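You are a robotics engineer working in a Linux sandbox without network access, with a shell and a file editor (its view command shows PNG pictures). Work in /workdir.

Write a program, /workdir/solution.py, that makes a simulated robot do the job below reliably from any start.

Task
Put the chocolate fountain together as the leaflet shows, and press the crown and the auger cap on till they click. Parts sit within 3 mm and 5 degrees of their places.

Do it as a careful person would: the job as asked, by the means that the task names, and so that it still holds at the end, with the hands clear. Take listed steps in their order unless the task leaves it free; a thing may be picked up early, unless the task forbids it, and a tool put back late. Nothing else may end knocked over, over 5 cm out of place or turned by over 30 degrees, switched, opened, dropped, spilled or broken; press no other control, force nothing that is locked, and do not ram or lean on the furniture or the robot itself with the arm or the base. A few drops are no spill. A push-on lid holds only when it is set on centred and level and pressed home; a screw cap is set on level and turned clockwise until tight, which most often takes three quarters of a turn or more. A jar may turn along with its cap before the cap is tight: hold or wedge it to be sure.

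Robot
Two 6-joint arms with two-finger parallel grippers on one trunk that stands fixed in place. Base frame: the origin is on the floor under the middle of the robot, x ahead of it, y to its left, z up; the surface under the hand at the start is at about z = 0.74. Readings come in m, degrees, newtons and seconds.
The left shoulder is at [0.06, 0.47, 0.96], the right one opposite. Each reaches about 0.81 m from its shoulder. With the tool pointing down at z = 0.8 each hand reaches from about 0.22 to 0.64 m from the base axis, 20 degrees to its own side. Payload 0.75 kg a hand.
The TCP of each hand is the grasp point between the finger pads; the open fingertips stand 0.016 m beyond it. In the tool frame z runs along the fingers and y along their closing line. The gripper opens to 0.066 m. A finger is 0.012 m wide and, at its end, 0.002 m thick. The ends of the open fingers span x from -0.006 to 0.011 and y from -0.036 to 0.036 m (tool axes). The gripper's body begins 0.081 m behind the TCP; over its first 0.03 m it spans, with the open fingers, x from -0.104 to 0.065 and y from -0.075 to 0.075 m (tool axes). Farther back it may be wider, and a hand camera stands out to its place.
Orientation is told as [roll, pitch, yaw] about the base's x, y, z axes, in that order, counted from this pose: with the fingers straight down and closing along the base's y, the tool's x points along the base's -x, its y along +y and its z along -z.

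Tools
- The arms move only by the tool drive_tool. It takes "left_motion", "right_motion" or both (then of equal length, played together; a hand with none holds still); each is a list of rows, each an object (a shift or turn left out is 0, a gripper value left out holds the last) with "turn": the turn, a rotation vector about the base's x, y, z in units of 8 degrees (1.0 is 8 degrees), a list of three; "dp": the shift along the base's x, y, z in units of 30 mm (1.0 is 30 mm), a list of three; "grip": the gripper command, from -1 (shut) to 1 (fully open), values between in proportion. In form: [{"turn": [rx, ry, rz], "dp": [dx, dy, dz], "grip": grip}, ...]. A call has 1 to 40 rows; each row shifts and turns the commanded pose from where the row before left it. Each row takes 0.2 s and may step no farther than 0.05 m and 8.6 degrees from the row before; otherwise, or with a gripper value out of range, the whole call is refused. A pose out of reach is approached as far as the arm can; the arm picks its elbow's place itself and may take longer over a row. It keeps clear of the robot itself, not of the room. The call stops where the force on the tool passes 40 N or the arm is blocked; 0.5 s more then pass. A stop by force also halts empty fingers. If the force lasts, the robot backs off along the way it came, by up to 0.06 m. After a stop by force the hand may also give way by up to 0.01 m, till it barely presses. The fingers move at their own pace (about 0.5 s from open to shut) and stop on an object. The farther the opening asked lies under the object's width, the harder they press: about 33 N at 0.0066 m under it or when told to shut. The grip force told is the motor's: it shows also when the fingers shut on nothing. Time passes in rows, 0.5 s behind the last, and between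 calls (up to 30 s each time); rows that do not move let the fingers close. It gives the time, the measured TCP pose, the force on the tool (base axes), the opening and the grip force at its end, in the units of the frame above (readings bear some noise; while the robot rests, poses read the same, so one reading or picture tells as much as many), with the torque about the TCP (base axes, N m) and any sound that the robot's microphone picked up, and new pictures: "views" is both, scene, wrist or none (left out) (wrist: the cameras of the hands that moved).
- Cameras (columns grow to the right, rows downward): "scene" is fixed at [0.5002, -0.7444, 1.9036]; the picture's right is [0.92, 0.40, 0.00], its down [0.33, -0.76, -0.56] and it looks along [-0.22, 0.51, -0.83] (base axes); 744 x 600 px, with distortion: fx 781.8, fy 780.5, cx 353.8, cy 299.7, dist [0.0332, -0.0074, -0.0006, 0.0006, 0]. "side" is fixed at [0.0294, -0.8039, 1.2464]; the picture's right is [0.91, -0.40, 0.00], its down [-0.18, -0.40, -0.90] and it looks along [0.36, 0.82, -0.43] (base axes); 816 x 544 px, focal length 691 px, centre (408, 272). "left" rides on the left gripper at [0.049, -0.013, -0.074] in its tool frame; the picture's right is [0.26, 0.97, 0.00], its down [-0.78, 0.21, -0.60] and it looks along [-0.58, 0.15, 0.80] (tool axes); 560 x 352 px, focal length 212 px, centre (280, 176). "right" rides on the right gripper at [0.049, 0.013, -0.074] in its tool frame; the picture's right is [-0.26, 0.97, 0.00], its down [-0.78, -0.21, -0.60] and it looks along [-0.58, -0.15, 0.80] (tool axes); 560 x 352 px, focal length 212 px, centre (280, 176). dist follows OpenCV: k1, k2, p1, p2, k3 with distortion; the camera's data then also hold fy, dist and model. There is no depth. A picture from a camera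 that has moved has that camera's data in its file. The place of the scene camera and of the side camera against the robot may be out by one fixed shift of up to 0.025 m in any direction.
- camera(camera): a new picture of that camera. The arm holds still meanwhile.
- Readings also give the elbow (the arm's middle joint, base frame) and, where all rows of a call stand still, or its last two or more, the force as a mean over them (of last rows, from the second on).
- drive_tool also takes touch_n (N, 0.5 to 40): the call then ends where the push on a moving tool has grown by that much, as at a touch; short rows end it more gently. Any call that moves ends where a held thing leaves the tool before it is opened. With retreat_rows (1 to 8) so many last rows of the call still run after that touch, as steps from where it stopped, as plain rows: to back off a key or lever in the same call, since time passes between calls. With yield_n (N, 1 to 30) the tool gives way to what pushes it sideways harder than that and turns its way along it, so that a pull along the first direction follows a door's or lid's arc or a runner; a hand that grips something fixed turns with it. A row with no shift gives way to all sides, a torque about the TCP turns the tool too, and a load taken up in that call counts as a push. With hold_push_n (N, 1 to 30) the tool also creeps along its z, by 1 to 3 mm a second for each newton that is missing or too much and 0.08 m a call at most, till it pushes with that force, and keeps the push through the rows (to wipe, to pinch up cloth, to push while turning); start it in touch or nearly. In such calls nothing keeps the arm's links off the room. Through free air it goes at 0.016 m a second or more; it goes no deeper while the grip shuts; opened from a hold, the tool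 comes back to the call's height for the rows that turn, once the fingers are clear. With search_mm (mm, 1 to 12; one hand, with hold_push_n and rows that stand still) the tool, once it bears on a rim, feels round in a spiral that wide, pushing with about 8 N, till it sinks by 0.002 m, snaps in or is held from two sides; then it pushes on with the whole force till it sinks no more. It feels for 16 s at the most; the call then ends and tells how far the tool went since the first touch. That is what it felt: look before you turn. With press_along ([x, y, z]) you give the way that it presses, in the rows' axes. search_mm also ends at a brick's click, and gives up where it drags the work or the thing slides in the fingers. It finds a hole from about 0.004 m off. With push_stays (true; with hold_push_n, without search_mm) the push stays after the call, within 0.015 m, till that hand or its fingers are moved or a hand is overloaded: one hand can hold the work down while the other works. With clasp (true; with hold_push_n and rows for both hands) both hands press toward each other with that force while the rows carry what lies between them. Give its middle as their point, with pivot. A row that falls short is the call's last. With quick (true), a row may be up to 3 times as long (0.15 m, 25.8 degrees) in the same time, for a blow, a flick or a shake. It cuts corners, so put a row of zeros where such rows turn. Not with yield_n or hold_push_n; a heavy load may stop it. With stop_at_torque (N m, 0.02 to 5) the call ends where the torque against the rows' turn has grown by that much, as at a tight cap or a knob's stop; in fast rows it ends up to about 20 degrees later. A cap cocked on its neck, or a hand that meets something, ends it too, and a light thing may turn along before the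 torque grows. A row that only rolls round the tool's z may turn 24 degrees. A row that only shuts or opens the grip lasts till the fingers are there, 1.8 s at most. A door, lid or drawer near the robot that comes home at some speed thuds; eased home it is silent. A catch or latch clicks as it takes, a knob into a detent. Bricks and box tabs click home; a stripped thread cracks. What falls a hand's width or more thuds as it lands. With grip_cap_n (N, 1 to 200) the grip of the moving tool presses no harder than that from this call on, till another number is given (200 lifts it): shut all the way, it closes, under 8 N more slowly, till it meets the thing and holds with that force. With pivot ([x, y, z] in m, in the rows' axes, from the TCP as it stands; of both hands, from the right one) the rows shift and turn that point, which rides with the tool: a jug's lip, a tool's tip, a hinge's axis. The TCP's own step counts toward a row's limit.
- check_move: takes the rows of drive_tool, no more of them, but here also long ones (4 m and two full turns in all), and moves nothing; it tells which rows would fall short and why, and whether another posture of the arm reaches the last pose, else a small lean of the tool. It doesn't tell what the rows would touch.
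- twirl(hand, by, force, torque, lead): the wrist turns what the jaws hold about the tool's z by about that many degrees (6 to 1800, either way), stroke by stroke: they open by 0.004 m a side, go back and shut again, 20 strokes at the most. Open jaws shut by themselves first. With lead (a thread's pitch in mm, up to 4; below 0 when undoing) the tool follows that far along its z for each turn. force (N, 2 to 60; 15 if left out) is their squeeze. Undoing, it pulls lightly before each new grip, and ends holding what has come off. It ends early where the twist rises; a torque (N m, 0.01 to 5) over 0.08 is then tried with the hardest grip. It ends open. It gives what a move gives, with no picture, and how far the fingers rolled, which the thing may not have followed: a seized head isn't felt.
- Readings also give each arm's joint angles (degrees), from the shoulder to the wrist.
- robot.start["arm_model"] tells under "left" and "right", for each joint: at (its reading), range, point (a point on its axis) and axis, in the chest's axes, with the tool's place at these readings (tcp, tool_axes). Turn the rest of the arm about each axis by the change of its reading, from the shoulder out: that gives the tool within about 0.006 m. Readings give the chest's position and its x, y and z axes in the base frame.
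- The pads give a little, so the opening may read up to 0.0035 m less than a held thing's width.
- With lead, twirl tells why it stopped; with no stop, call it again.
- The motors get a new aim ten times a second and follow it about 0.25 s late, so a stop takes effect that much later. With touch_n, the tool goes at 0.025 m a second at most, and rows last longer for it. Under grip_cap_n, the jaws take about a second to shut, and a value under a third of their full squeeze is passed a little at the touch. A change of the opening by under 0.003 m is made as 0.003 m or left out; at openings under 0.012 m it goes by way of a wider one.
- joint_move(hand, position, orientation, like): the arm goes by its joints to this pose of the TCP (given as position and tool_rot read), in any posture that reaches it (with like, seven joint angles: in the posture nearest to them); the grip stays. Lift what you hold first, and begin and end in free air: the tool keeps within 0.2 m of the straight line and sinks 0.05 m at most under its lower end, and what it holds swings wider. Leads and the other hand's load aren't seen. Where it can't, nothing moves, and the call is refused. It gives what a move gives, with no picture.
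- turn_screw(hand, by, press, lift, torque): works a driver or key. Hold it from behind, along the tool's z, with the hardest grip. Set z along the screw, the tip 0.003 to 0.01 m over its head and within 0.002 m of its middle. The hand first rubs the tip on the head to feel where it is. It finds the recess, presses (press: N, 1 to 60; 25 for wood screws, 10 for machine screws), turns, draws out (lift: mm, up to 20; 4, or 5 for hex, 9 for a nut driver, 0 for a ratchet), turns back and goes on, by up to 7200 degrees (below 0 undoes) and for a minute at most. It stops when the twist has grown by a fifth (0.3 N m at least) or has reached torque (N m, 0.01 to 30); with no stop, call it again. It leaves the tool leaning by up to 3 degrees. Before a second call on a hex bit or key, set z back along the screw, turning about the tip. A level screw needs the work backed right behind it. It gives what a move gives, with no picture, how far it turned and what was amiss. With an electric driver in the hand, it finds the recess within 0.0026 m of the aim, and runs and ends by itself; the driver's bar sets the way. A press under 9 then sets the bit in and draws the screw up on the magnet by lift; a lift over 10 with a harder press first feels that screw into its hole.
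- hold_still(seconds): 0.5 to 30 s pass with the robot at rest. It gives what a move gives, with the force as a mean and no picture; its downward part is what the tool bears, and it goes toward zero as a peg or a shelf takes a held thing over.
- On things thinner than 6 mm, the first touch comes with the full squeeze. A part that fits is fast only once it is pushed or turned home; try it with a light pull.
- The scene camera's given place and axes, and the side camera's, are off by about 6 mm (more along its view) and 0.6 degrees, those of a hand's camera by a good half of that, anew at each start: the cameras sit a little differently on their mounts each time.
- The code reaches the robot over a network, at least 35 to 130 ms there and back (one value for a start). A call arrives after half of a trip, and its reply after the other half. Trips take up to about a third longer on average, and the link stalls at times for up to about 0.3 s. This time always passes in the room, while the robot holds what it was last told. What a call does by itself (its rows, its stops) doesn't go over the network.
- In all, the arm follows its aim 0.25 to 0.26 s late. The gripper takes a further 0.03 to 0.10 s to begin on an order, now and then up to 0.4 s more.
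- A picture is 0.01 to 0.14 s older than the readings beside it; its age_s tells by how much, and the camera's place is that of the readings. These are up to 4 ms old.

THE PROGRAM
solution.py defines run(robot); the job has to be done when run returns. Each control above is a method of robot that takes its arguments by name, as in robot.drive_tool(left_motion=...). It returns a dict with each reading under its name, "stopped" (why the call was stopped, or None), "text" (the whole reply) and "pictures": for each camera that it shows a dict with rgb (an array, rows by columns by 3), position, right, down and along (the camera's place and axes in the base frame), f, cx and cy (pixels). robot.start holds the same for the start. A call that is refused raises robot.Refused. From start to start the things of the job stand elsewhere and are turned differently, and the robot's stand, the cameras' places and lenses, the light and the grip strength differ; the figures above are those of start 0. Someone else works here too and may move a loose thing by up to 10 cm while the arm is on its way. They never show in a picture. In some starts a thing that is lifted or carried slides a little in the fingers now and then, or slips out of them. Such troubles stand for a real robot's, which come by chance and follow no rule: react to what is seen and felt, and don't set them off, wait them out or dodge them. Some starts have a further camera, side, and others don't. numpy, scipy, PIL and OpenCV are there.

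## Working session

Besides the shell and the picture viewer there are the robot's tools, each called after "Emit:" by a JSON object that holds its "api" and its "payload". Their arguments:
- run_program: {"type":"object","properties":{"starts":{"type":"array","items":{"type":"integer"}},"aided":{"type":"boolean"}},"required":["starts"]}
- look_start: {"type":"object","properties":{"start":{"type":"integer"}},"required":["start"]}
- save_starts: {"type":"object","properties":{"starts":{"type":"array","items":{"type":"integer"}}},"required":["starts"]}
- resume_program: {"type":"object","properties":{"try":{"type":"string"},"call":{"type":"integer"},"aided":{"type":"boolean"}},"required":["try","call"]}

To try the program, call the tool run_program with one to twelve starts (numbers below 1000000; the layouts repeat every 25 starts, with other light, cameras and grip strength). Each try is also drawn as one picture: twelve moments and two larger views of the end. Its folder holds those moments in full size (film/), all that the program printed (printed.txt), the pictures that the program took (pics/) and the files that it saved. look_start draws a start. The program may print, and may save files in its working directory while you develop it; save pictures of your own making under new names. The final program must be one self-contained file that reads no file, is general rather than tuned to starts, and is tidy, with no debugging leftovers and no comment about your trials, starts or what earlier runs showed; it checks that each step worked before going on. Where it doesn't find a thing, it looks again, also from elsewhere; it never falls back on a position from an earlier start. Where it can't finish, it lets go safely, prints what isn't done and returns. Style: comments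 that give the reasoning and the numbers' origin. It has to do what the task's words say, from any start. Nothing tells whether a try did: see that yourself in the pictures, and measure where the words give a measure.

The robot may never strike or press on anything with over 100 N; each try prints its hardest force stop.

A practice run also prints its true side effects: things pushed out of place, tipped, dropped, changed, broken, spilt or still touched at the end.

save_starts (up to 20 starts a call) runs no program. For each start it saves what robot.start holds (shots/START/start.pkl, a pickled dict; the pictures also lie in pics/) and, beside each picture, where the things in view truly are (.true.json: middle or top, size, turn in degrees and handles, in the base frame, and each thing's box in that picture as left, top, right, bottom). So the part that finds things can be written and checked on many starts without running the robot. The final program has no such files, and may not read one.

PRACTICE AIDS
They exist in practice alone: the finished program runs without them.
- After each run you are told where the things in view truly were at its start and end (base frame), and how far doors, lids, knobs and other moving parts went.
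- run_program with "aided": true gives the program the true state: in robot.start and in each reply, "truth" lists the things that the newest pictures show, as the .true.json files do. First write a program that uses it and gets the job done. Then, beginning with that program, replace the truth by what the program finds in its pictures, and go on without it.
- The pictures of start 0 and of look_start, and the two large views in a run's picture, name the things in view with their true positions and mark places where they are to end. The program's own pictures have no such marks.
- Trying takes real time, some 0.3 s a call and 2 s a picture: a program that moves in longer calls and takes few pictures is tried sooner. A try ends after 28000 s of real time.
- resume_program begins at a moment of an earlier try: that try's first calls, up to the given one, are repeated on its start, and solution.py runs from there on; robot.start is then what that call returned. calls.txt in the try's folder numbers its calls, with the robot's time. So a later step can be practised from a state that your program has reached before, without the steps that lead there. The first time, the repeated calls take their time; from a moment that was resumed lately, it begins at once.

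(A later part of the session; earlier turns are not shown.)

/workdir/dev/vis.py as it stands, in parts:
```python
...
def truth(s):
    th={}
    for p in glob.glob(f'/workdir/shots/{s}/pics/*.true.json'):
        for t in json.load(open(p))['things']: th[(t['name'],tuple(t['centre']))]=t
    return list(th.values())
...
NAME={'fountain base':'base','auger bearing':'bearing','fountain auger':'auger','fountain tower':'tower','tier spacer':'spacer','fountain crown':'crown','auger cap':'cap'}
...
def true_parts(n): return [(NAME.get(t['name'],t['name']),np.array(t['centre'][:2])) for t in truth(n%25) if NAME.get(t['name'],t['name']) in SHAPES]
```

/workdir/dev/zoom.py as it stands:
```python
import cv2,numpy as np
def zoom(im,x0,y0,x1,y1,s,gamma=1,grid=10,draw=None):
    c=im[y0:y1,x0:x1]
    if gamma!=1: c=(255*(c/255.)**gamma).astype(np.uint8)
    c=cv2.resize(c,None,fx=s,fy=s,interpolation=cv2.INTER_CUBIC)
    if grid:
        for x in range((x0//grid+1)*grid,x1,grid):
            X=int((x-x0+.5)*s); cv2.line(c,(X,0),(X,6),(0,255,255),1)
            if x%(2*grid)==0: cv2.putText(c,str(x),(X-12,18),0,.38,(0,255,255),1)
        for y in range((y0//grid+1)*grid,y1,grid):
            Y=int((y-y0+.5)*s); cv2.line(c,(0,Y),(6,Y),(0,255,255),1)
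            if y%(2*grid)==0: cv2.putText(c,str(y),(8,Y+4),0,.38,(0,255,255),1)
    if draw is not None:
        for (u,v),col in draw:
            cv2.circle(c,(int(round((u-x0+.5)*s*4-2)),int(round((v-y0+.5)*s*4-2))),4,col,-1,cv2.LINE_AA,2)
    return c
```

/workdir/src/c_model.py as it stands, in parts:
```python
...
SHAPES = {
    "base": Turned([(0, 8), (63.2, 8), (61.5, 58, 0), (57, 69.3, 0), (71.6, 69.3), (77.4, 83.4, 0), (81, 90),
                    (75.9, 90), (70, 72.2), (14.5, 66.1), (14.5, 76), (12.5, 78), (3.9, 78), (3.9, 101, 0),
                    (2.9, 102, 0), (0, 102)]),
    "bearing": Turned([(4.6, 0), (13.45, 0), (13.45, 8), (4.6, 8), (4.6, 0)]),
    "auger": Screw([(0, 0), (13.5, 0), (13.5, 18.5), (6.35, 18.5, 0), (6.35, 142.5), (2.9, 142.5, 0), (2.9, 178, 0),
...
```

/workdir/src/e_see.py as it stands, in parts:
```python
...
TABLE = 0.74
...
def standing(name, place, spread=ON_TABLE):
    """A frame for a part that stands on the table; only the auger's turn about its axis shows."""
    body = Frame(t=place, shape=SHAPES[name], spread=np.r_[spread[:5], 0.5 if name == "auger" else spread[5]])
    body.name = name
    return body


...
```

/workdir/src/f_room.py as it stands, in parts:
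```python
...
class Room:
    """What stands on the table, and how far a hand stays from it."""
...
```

View /workdir/start0/pics/000_scene.png

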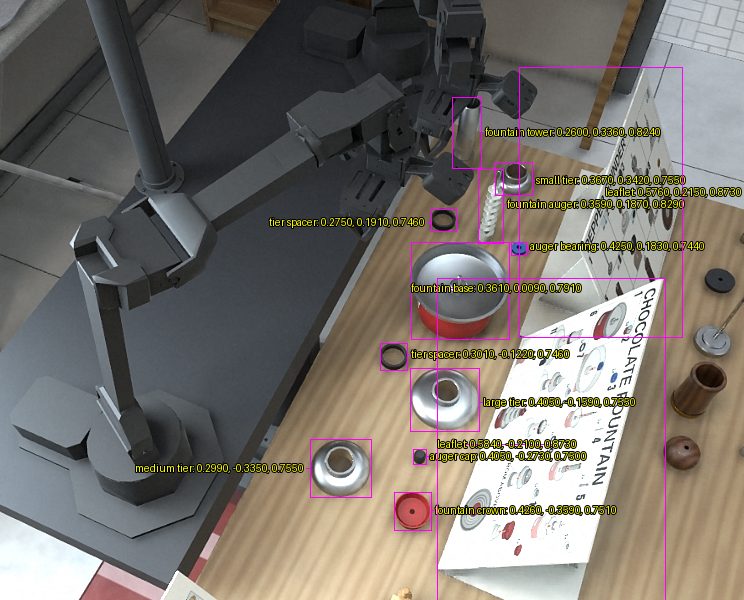

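```bash
cd /workdir && sed -n '/def place/,$p' dev/e5.py; cat dev/vis.py | head -70; ls runs; cat dev/mont.py
```

```text
    def place(s,arm,held,step):
        name,seat,over,mouth=step; room=s.room; other=s.arms[s.arms.index(arm)-1]
        def att(): return np.array(upright(held.R[:,2]))
        def axis(z):
            guide=room.mounted[1 if name in('tower','crown','cap') else 2].world()[1] if len(room.mounted)>1 else room.base.t
            return np.r_[guide[:2],room.base.t[2]+z*MM]
        def height(): return (arm.where(held.t)[2]-room.base.t[2])/MM
        def sink(z):
            r=arm.shift((z-height())*MM*UP,held.t); e=arm.where(held.t)-axis(z)
            print('  z %.0f'%z,mm(e),r['stopped'] or '',r.get('sound',''),end=''); return e[2]
        held.parent=None
        s.travel(arm,axis(over+12),att(),held.t,load=held)
        s.watch(other,TABLE+mouth*MM)
        s.measure(arm,held,(1.5*MM,2*DEG))
        for attempt in range(4):
            if over>mouth+5 and not attempt: arm.move(axis(over+8),att(),held.t)
            arm.settle(axis(mouth+11),att(),held.t,within=1.2*MM,tries=3,step=.008)
            arm.shift((mouth+4-height())*MM*UP,held.t); arm.trim(axis(0),held.t,.6*MM,2)
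            s.measure(arm,held,(.7*MM,.7*DEG))
            arm.trim(axis(0),held.t); print('  trimmed',mm(arm.where(held.t)-axis(mouth+4)),end='')
            if sink(mouth-5)<3*MM: break
            print(); s.measure(arm,held)
        else: raise SystemExit
        stalls=0
        while stalls<2:
            z=max(height()-14,seat-4)
            short=sink(z)
            if height()<seat+1.5: break
            if short>4*MM:
                stalls+=1; print(); s.measure(arm,held)
                if stalls<2: z=height(); arm.settle(axis(z+8),att(),held.t,within=1.2*MM,tries=2,step=.008); arm.trim(axis(0),held.t,.5*MM,2)
            else: arm.trim(axis(0),held.t,1*MM,1)
        print(); s.measure(arm,held,(1.5*MM,2*DEG))
        R,t=held.world(); B,b=room.base.world()
        arm.grip(min(WIDEST,HOLD[name][0]*MM+.016))
        arm.move(arm.where()-.05*arm.pose()[0][:,2],step=.012)
        body=Frame(B.T@R,B.T@(t-b),parent=room.base,shape=held.shape); body.name=name
        views=[a.look() for a in s.arms]
        body.t=body.t+best_shift(views,body,room.fountain(),lattice((B[:,2],25*MM,MM),(B[:,0],2*MM,MM),(B[:,1],2*MM,MM)))[0]
        body.expect([1*MM,1*MM,3*MM,2*DEG,2*DEG,.3 if name=='auger' else 1e-4]); room.mounted.append(body)
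        f=s.observe(room.fountain(),views=views,reaches=(6,4,3,2,1.5))
        print('  mounted',mm(body.t),lean(body.R),'sup %.2f'%f.support(body)[1],s.true(name),s.true('base'))
        body.R=rot_z(np.arctan2(body.R[1,0],body.R[0,0])); t=body.t; body.t=t*[0,0,1]
        body.expect([.3*MM]*3+[.15*DEG]*2+[.2 if name=='auger' else 1e-4])
    def work(s):
        if not hasattr(s,'room'): s.survey()
        while s.step<LAST:
            checkpoint(s); step=STEPS[s.step]
            c,arm,h,at,body=s.plan(step); print(step[0],arm.name,mm(h),np.degrees(at).round().tolist(),'room',mm(c))
            s.park(s.arms[s.arms.index(arm)-1])
            held=s.pick(arm,body,h,at); s.place(arm,held,step); s.step+=1
        checkpoint(s)
        for a in s.arms: s.park(a)
LAST=8
def run(robot): Job(robot).work()
import sys,glob,pickle,json,os
sys.path.insert(0,'/workdir/dev')
for f in sorted(glob.glob('/workdir/src/[a-y]_*.py')): exec(compile(open(f).read(),f,'exec'))
import explib as X
from zoom import zoom
from mont import mont
np.set_printoptions(suppress=True,linewidth=200)
def shot(s): return pickle.load(open(f'/workdir/shots/{s}/start.pkl','rb'))
def truth(s):
    th={}
    for p in glob.glob(f'/workdir/shots/{s}/pics/*.true.json'):
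        for t in json.load(open(p))['things']: th[(t['name'],tuple(t['centre']))]=t
    return list(th.values())
def bgr(v): return (v.rgb[:,:,::-1]*255).astype(np.uint8)
def overlay(fit,view,s=3,box=None,gamma=.8,bodies=None,pad=12):
    d=[];P=[]
    for m in fit.matches:
        if m['view'] is view and (bodies is None or m['body'] in bodies):
            ok=m['clear']*np.exp(-(m.get('rest',m['offset'])/.8)**2)
            px=m['pixels']
            d+=[(p,(0,255,0) if o>.5 else (0,255,255) if o>.15 else (0,0,255)) for p,o in zip(px,ok)]; P.append(px)
    if box is None:
        if not P: return np.zeros((10,10,3),np.uint8)
        P=np.vstack(P); box=np.r_[np.maximum(P.min(0)-pad,0),np.minimum(P.max(0)+pad,view.size)].astype(int)
    if s>20: s=min(8,s/max(box[2]-box[0],box[3]-box[1]))
    return zoom(bgr(view),*box,s,gamma,0,d)
def nominal_mount(h):
    s=X.SG[h]; t=np.array([.0485,s*.013,-.0743]); z=unit(np.array([-.577,-s*.153,.802])); x=np.array([-s*.256,.967,0]); x=unit(x-z*(x@z))
    return np.c_[x,np.cross(z,x),z],t
def schur(fit,shape_jac,P,width=.7,reach=1.5):
    """normal equations of extra parameters with the fit's poses eliminated"""
    fit.match(reach)
    J=np.vstack([fit.jacobian(m) for m in fit.matches]); S=np.vstack([shape_jac(m) for m in fit.matches])
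    o=np.concatenate([m['offset'] for m in fit.matches]); w=np.concatenate([m['clear'] for m in fit.matches])/(1+(o/width)**2)**2
    prior=block_diag(*[f.weight for f in fit.free]); pull=-prior@np.concatenate([f.offset() for f in fit.free])
    A=prior+J.T@(w[:,None]*J); B=J.T@(w[:,None]*S); Ai=np.linalg.inv(A)
    for m in fit.matches: m['rest']=m['offset']
    return S.T@(w[:,None]*S)-B.T@Ai@B, S.T@(w*o)-B.T@Ai@(pull+J.T@(w*o))
def calib_mount(st,h):
    tool=Frame(); m=Frame(*nominal_mount(h),parent=tool,spread=[.0035]*3+[.004]*3); v=View(st['pictures'][h],m); w=st[h+'_grip_width']
    both=Frame(parent=tool,shape=Block(FINGER_BLADE,np.vstack([(FINGER_LINES+[0,w*500,0])*[1,k,1] for k in (-1,1)])))
    sh,sc=best_shift([v],both,[],lattice(([1,0,0],.011,.001),([0,1,0],.011,.001),([0,0,1],.009,.003)),2.0); m.t=m.t-sh
    Fit([v],[both],reaches=(6,4,3,2,1.5)); return m.R,m.t
class Run:
    def __init__(s,name):
        s.L=pickle.load(open(glob.glob(f'/workdir/runs/{name}*/log.pkl')[0],'rb')); s.m={h:calib_mount(s.L[0][2],h) for h in SIDE}
        s.truth=s.L[0][2].get('truth')
        s.pics=[(i,h) for i,l in enumerate(s.L) for h in SIDE if h in l[2].get('pictures',{})]
    def view(s,i,h,spread=[.01]*3+[.08]*3):
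        r=s.L[i][2]; tool=Frame(X.rpy2R(r[h+'_tool_rot']),r[h+'_position'],spread=spread)
        v=View(r['pictures'][h],Frame(*s.m[h],parent=tool)); v.tool=tool; v.fingers=fingers(tool,r[h+'_grip_width']); v.r=r
        return v
NAME={'fountain base':'base','auger bearing':'bearing','fountain auger':'auger','fountain tower':'tower','tier spacer':'spacer','fountain crown':'crown','auger cap':'cap'}
def unpack(r):
    r=dict(r)
    if r.get('pictures'): r['pictures']={k:dict(p,rgb=cv2.imdecode(p['rgb'],1)) for k,p in r['pictures'].items()}
    return r
class Replay:
    """stands in for the robot: returns the logged replies"""
    Refused=RuntimeError
    def __init__(s,name):
        s.dir=sorted(glob.glob(f'/workdir/runs/{name}'))[-1]; s.L=pickle.load(open(s.dir+'/log.pkl','rb')); s.start=unpack(s.L[0][2]); s.i=0; s.n=int(s.dir.split('start')[1])
    def __getattr__(s,n):
        def f(**k):
            s.i+=1
            if s.i>=len(s.L) or s.L[s.i][0]!=n: raise StopIteration(f'replay diverged at {s.i}: {n}')
            return unpack(s.L[s.i][2])
        return f
def logged_views(rp,rig,first=0,last=9999):
    V=[]
003_start1
004_start0
005_start2
006_start3
006_start4
007_start3
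008_start0
008_start1
008_start2
009_start10
009_start11
009_start15
009_start17
009_start19
009_start21
009_start22
009_start23
009_start3
009_start5
009_start6
009_start9
010_start1
011_start1
012_start1
012_start16
012_start22
013_start16
014_start16
015_start16
016_start16
017_start16
import sys,cv2,numpy as np,os
def mont(ims,cols,out,scale=1,labels=None):
    ims=[cv2.resize(i,None,fx=scale,fy=scale,interpolation=cv2.INTER_CUBIC if scale>1 else cv2.INTER_AREA) if scale!=1 else i.copy() for i in ims]
    H=max(i.shape[0] for i in ims);W=max(i.shape[1] for i in ims)
    rows=(len(ims)+cols-1)//cols
    M=np.zeros((rows*H,cols*W,3),np.uint8)
    for k,i in enumerate(ims):
        if labels: cv2.putText(i,str(labels[k]),(4,14),0,0.5,(0,255,255),1)
        M[k//cols*H:k//cols*H+i.shape[0],k%cols*W:k%cols*W+i.shape[1]]=i
    cv2.imwrite(out,M)
if __name__=='__main__':
    cols=int(sys.argv[1]);sc=float(sys.argv[2]);fs=sys.argv[3:]
    mont([cv2.imread(f) for f in fs],cols,'/workdir/pics/m.png',sc,[os.path.basename(f) for f in fs])
```

```bash
cd /workdir && sed -n '/def shift/,/def grip/p' dev/src_old/d_arm.py; cat dev/e7.py; tail -c 2500 runs/017*/printed.txt
```

```text
    def shift(self, by, point, turn=(0, 0, 0)):
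        """Shift a point of the tool a short way, with as few joints stirring as can be."""
        shifts, turns = self.rates(point)
        # The turn about the upright is left free, as the parts are round.
        A = np.vstack([shifts, 0.2 * turns[:2], 1e-3 * np.diag([1, 1, 1, 5, 1, 1])])
        change = np.linalg.lstsq(A, np.r_[by, 0.2 * np.asarray(turn)[:2], np.zeros(6)], rcond=None)[0]
        return self.nudge(change, 1 + int(np.linalg.norm(by) / (5 * MM)))

    def trim(self, target, point, within=0.3 * MM, tries=4):
        """Bring a point over the target with the wrist alone: the large joints go by steps of a millimetre."""
        for _ in range(tries):
            miss = (target - self.where(point))[:2]
            if np.linalg.norm(miss) < within:
                break
            shifts, turns = self.rates(point)
            A = np.vstack([shifts[:2, 3:], 0.02 * turns[:2, 3:], 0.01 * np.eye(3)])
            change = np.linalg.lstsq(A, np.r_[miss, np.zeros(5)], rcond=None)[0]
            self.nudge(np.r_[0, 0, 0, np.clip(change, -1.2 * DEG, 1.2 * DEG)])

    def line(self, start, end, point=TCP, step=0.025):
        """Joint angles from one (place, attitude) round the shoulder to another, and whether the arm can follow."""
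        ends = []
        for place, attitude in (start, end):
            x, y, _ = place - self.shoulder
            ends.append(np.r_[np.arctan2(y, x), np.hypot(x, y), place[2], attitude])
        change = ends[1] - ends[0]
        length = np.linalg.norm(change[:3] * [max(ends[0][1], ends[1][1]), 1, 1])
        turn = np.hypot(change[3], abs(change[[0, 4, 5]]).sum())
        path, good = [], True
        for share in np.linspace(0, 1, 2 + int(max(length / step, turn / (4.5 * DEG)))):
            bearing, away, z, *attitude = ends[0] + share * change
            place = np.r_[self.shoulder[:2] + away * np.array([np.cos(bearing), np.sin(bearing)]), z]
            q, within = backward(self.shoulder, place, attitude, point)
            good = good and within and (not path or abs(q - path[-1]).max() < 14 * DEG)
            path.append(q)
        return path[1:], good

    def move(self, target, attitude=None, point=TCP, step=0.025, **options):
        """Take a point of the tool to the target, by `step` in each fifth of a second."""
        start = self.where(point), self.attitude
        self.attitude = self.attitude if attitude is None else attitude
        return self.follow(self.line(start, (target, self.attitude), point, step)[0], **options)

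    def settle(self, target, attitude=None, point=TCP, within=0.7 * MM, tries=4, **options):
        """Move to the target and correct till the readings put the point there."""
        for _ in range(tries):
            self.move(target, attitude, point, **options)
            miss = target - self.where(point)
            if np.hypot(miss[0], miss[1]) < within and abs(miss[2]) < 2 * within:
                break

    def grip(self, opening):
PAD = np.array([4.3, 0, 11]) * MM
def run(robot):
    out=open('out.txt','w')
    def P(*a): print(*a,file=out,flush=True)
    rig=Rig(robot); a=rig.arms[0]; rng=np.random.default_rng(0)
    at=np.radians([35,0,0]); p=np.array([.44,.05,1.06])
    a.swing(backward(a.shoulder,np.array([.3,.3,1.07]),at*0)[0]); a.attitude=at*0
    a.move(p,at,PAD); a.move(p-.04*UP,at,PAD,step=.008)
    o=a.outward(p); B=np.c_[o,np.cross(UP,o),UP]
    def go(tag,aims,rest=0):
        x,q,aim,t=a.where(PAD),a.joints(),a.aim,rig.reading['time_s']
        for m in aims: a.swing(m)
        P(tag,'daim',np.round((a.aim-aim)/DEG,2)[[0,1,4]],'lag',np.round((a.joints()-a.aim)/DEG,2)[[0,1,2,3,4]],'dx',np.round((a.where(PAD)-x)@B*1e3,1),round(rig.reading['time_s']-t,1))
    E=np.eye(6)*DEG
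    np.set_printoptions(suppress=True,linewidth=200)
    for k in range(2): go('still',[a.aim])
    for k in range(2):
        go('sh dn',[a.aim+E[1]]); go('sh dn',[a.aim+E[1]]); go('sh dn',[a.aim+E[1]])
        go('sh up',[a.aim-E[1]*3])
    for j in (4,0):
        for k in range(5):
            t=rng.normal()*.3; go('back%d'%j,[a.aim-E[j]*1.5,a.aim+E[j]*t])
        for k in range(6): go('step%d'%j,[a.aim+E[j]*(.1 if j else .04)])
        for k in range(10): go('step%d'%j,[a.aim-E[j]*(.1 if j else .04)])
    P(rig.reading['text'][:200])
.3] -> [3.6, -1.2, 0.5] -> [4.2, -1.2, 0.5] 
10 trims 6 hover [-1.5, -0.0, 5.9] miss [-1.0, -0.0] -> [-0.8, 0.4, -10.1] 
  see [0.3, 0.9, 254.5] [1.7, -2.1] true [0.7, 0.4, 253.0] 4 inn [0.3, 0.1, 0.4] [0.1, -0.1, -0.1] sup 0.89 0.74 0.39 0.00
11 trims 3 hover [-0.7, -0.3, 8.3] miss [0.0, -0.3] -> [3.1, 0.2, -5.3] 
12 trims 6 hover [0.9, -0.3, 8.8] miss [1.6, -0.3] -> [2.8, 0.1, -5.1] 
13 trims 6 hover [-0.9, -0.7, 6.4] miss [-0.4, -0.7] -> [1.5, -1.0, -8.0] 
14 trims 2 hover [-0.8, 0.0, 10.0] miss [0.2, 0.0] -> [3.6, -0.5, -7.1] 
15 trims 2 hover [-0.6, -0.4, 7.2] miss [0.1, -0.4] -> [3.6, -0.9, 1.2] -> [3.8, -1.2, 1.1] 
  see [1.7, -3.4, 265.2] [0.7, -0.3] true [1.9, -4.0, 264.0] 2 inn [-0.1, 0.1, -0.0] [0.0, 0.0, 0.1] sup 0.91 0.71 0.00 0.00
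  see [1.5, -1.2, 270.8] [-0.2, -0.2] true [2.0, -2.0, 269.0] 1 inn [-0.0, 0.1, 0.1] [-0.0, -0.0, 0.0] sup 0.79 0.73 0.00 0.00
rest [-0.5, -1.2, -8.3]
search [3.0, 0.3, -9.7] 741.0 None [-6.8, 4.7, 7.2] chest axes: [[1.0, 0.0, 0.0002], [0.0, 1.0, 0.0], [-0.0002, 0.0, 1.0]]
  see [1.8, -1.2, 253.8] [-0.2, -0.0] true [3.0, -2.0, 253.0] 1 inn [-0.4, -0.0, -0.6] [-0.1, 0.1, -0.1] sup 0.86 0.70 0.01 0.00
up [0.0, 0.9, 45.1]
  see [2.4, 0.1, 272.6] [-0.3, 0.2] true [3.1, -0.0, 271.0] 1 inn [0.3, -0.0, 0.7] [0.1, -0.1, 0.1] sup 0.82 0.72 0.00 0.00
rest [2.2, 1.6, 1.2]
search [4.4, 3.3, 1.1] 765.9 None [-1.5, 2.9, 8.7] chest axes: [[1.0, 0.0, 0.0002], [0.0, 1.0, 0.0], [-0.0002, 0.0, 1.0]]
  see [4.6, -0.5, 264.9] [-0.2, 0.5] true [5.0, -1.1, 264.0] 1 inn [-0.3, -0.0, -0.3] [-0.1, 0.1, -0.0] sup 0.88 0.71 0.00 0.00
up [-0.1, 3.1, 56.5]
  see [2.0, 0.4, 272.0] [-0.5, 0.0] true [2.1, -0.0, 271.0] 1 inn [0.2, -0.0, 0.5] [0.1, -0.1, 0.0] sup 0.83 0.69 0.00 0.00
rest [-0.7, -0.6, -6.4]
search [2.7, 0.9, -9.5] 796.4 None [-5.4, 4.8, 8.6] chest axes: [[1.0, 0.0, 0.0002], [0.0, 1.0, 0.0], [-0.0002, 0.0, 1.0]]
  see [1.9, -0.6, 253.8] [0.5, -0.3] true [2.9, -2.0, 253.0] 2 inn [-0.3, 0.1, -0.8] [-0.1, 0.1, -0.1] sup 0.86 0.67 0.23 0.00
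up [-0.6, 2.5, 44.4]
Traceback (most recent call last):
  File "solution.py", line 1284, in run
    r.first = RESUME[1]; load_state('/workdir/runs/%s/state_%d.pkl' % RESUME, r).work()
                         ~~~~~~~~~~~~~~~~~~~~~~~~~~~~~~~~~~~~~~~~~~~~~~~~~~~~~~~~~~~~^^
  File "solution.py", line 1232, in work
    held=s.pick(arm,body,h,at); s.place(arm,held,step); s.step+=1
                                ~~~~~~~^^^^^^^^^^^^^^^
  File "solution.py", line 1225, in place
    raise SystemExit
SystemExit
```

```bash
cd /workdir && sed -n '70,200p' dev/vis.py; cat > /tmp/c.py <<'E'
import sys; sys.path.insert(0,'/workdir/dev')
from vis import *
for n in range(25):
    T=truth(n); P=[t for t in T if NAME.get(t['name'],t['name']) in SHAPES]; O=[t for t in T if t not in P and t['name']!='leaflet']
    out=[]
    for o in O:
        d=min(np.linalg.norm(np.subtract(o['centre'],p['centre'])[:2]) for p in P)
        if o['centre'][0]<.6 and d<.3: out.append('%s %s %s d%.2f'%(o['name'],o['centre'],o.get('size'),d))
    xs=np.array([p['centre'] for p in P]); print(n,len(P),xs.min(0)[:2],xs.max(0)[:2],out)
E
python /tmp/c.py
```

```text
    V=[]
    for i,(n,k,r) in enumerate(rp.L):
        if i>last: break
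        if n=='camera' and i>=first and k['camera'] in SIDE:
            rp.i=i-1; V.append(rig.arms[k['camera']=='right'].look()); V[-1].i=i
        else: rig.reading.update({a:b for a,b in r.items() if a!='pictures'})
    return V
def true_parts(n): return [(NAME.get(t['name'],t['name']),np.array(t['centre'][:2])) for t in truth(n%25) if NAME.get(t['name'],t['name']) in SHAPES]
0 11 [ 0.26  -0.359] [0.426 0.342] []
1 11 [ 0.329 -0.433] [0.506 0.279] []
2 11 [ 0.253 -0.413] [0.432 0.376] ['carousel post [0.464, -0.501, 0.819] [0.017, 0.017, 0.148] d0.16', 'carousel spindle [0.464, -0.57, 0.832] [0.016, 0.016, 0.175] d0.21', 'carousel candle [0.516, -0.501, 0.778] [0.014, 0.014, 0.066] d0.20']
3 11 [ 0.285 -0.346] [0.493 0.342] []
4 11 [ 0.319 -0.345] [0.544 0.356] ['carousel post [0.564, -0.451, 0.819] [0.017, 0.017, 0.148] d0.11']
5 11 [ 0.234 -0.516] [0.433 0.239] ['carousel post [0.464, -0.651, 0.819] [0.017, 0.017, 0.148] d0.16']
6 11 [ 0.22  -0.464] [0.441 0.3  ] []
7 11 [ 0.273 -0.379] [0.462 0.422] []
8 11 [ 0.3   -0.325] [0.493 0.42 ] ['carousel post [0.514, -0.451, 0.819] [0.017, 0.017, 0.148] d0.16']
9 11 [ 0.251 -0.451] [0.419 0.301] ['carousel post [0.464, -0.601, 0.819] [0.017, 0.017, 0.148] d0.21', 'carousel candle [0.516, -0.601, 0.778] [0.014, 0.014, 0.066] d0.23', 'carousel spindle [0.464, -0.67, 0.832] [0.016, 0.016, 0.175] d0.26']
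10 11 [ 0.285 -0.37 ] [0.46  0.419] ['carousel post [0.514, -0.451, 0.819] [0.017, 0.017, 0.148] d0.12']
11 11 [ 0.327 -0.363] [0.516 0.364] []
12 11 [ 0.264 -0.355] [0.479 0.37 ] []
13 11 [ 0.228 -0.377] [0.429 0.328] ['carousel post [0.464, -0.501, 0.819] [0.017, 0.017, 0.148] d0.17', 'carousel candle [0.516, -0.501, 0.778] [0.014, 0.014, 0.066] d0.20', 'carousel spindle [0.464, -0.57, 0.832] [0.016, 0.016, 0.175] d0.23']
14 11 [ 0.291 -0.312] [0.478 0.403] ['carousel post [0.514, -0.451, 0.819] [0.017, 0.017, 0.148] d0.15']
15 11 [ 0.294 -0.478] [0.482 0.205] ['carousel post [0.514, -0.601, 0.819] [0.017, 0.017, 0.148] d0.17', 'carousel candle [0.566, -0.601, 0.778] [0.014, 0.014, 0.066] d0.19', 'carousel spindle [0.514, -0.67, 0.832] [0.016, 0.016, 0.175] d0.23']
16 11 [ 0.329 -0.37 ] [0.529 0.414] []
17 11 [ 0.253 -0.332] [0.428 0.383] []
18 11 [ 0.312 -0.466] [0.517 0.338] []
19 11 [ 0.239 -0.413] [0.436 0.357] ['carousel post [0.464, -0.501, 0.819] [0.017, 0.017, 0.148] d0.13', 'carousel candle [0.516, -0.501, 0.778] [0.014, 0.014, 0.066] d0.15', 'carousel spindle [0.464, -0.57, 0.832] [0.016, 0.016, 0.175] d0.20']
20 11 [ 0.222 -0.322] [0.43 0.33] ['carousel post [0.464, -0.501, 0.819] [0.017, 0.017, 0.148] d0.19', 'carousel candle [0.516, -0.501, 0.778] [0.014, 0.014, 0.066] d0.20', 'carousel spindle [0.464, -0.57, 0.832] [0.016, 0.016, 0.175] d0.26']
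21 11 [ 0.366 -0.313] [0.566 0.332] []
22 11 [ 0.352 -0.368] [0.511 0.306] []
23 11 [ 0.316 -0.28 ] [0.54  0.411] ['carousel post [0.564, -0.451, 0.819] [0.017, 0.017, 0.148] d0.17']
24 11 [ 0.244 -0.437] [0.442 0.328] ['carousel post [0.464, -0.551, 0.819] [0.017, 0.017, 0.148] d0.13']
```

```bash
cd /workdir && cat > /tmp/c.py <<'E'
import sys; sys.path.insert(0,'/workdir/dev')
from vis import *
for n in range(25):
    T=truth(n); B=[standing(nm,np.r_[c,TABLE]) for nm,c in true_parts(n)]
    base=[b for b in B if b.name=='base'][0]; B.remove(base); room=Room(base,B)
    O=[t for t in T if NAME.get(t['name'],t['name']) not in SHAPES and t['centre'][0]<room.back.max()+.08 and abs(t['centre'][1])<.75 and t['name']!='leaflet']
    L=[t for t in T if t['name']=='leaflet']
    print(n,room.back.round(3),round(room.right,2),round(room.left,2),[(l['centre'][:2]) for l in L],[(o['name'][-6:],round(o['centre'][0]-room.back[int(o['centre'][1]>0)],3),round(abs(o['centre'][1])-(room.left if o['centre'][1]>0 else -room.right),3),o['centre'][2]) for o in O][:3])
E
python /tmp/c.py | sed 's/np.float64//g' | cut -c1-230
```

```text
0 [0.479 0.456] -0.36 0.34 [[0.576, 0.215], [0.584, -0.21]] []
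1 [0.569 0.552] -0.43 0.28 [[0.669, -0.285]] []
2 [0.483 0.478] -0.41 0.38 [[0.595, -0.22], [0.576, 0.215]] [('l post', (-0.019), (0.088), 0.819), ('pindle', (-0.019), (0.157), 0.832), ('candle', (0.033), (0.088), 0.778)]
3 [0.528 0.528] -0.35 0.34 [[0.638, -0.238]] []
4 [0.584 0.575] -0.34 0.36 [[0.696, -0.171], [0.676, 0.265]] [('l post', (-0.02), (0.106), 0.819)]
5 [0.478 0.472] -0.52 0.24 [[0.576, 0.065], [0.588, -0.376]] [('l post', (-0.014), (0.135), 0.819)]
6 [0.501 0.476] -0.46 0.3 [[0.576, 0.165], [0.613, -0.289]] []
7 [0.536 0.523] -0.38 0.42 [[0.626, 0.265], [0.657, -0.196]] []
8 [0.538 0.528] -0.32 0.42 [[0.626, 0.265], [0.655, -0.172]] [('l post', (-0.024), (0.126), 0.819)]
9 [0.478 0.478] -0.45 0.3 [[0.59, -0.33], [0.576, 0.115]] [('l post', (-0.014), (0.15), 0.819), ('candle', (0.038), (0.15), 0.778), ('pindle', (-0.014), (0.219), 0.832)]
10 [0.519 0.519] -0.37 0.42 [[0.634, -0.16], [0.626, 0.265]] [('l post', (-0.005), (0.081), 0.819)]
11 [0.578 0.578] -0.36 0.36 [] []
12 [0.526 0.514] -0.36 0.37 [[0.642, -0.228], [0.626, 0.215]] []
13 [0.503 0.476] -0.38 0.33 [[0.576, 0.215], [0.603, -0.244]] [('l post', (-0.039), (0.124), 0.819), ('candle', (0.013), (0.124), 0.778), ('pindle', (-0.039), (0.193), 0.832)]
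14 [0.519 0.509] -0.31 0.4 [[0.618, -0.202], [0.626, 0.265]] [('l post', (-0.005), (0.139), 0.819)]
15 [0.525 0.525] -0.48 0.2 [[0.641, -0.327], [0.626, 0.115]] [('l post', (-0.011), (0.123), 0.819), ('candle', (0.041), (0.123), 0.778), ('pindle', (-0.011), (0.192), 0.832)]
16 [0.603 0.578] -0.37 0.41 [[0.676, 0.265], [0.714, -0.181]] []
17 [0.471 0.456] -0.33 0.38 [[0.602, -0.181], [0.576, 0.265]] []
18 [0.584 0.578] -0.47 0.34 [[0.676, 0.165], [0.711, -0.295]] []
19 [0.493 0.459] -0.41 0.36 [[0.597, -0.239], [0.576, 0.215]] [('l post', (-0.029), (0.088), 0.819), ('candle', (0.023), (0.088), 0.778), ('pindle', (-0.029), (0.157), 0.832)]
20 [0.486 0.478] -0.32 0.33 [[0.607, -0.242], [0.576, 0.215]] [('l post', (-0.022), (0.179), 0.819), ('candle', (0.03), (0.179), 0.778), ('pindle', (-0.022), (0.248), 0.832)]
21 [0.619 0.61 ] -0.31 0.33 [] []
22 [0.583 0.566] -0.37 0.31 [[0.676, 0.165], [0.71, -0.286]] []
23 [0.583 0.571] -0.28 0.41 [[0.676, 0.265], [0.703, -0.185]] [('l post', (-0.019), (0.171), 0.819)]
24 [0.489 0.478] -0.44 0.33 [[0.576, 0.165], [0.591, -0.267]] [('l post', (-0.025), (0.114), 0.819)]
```

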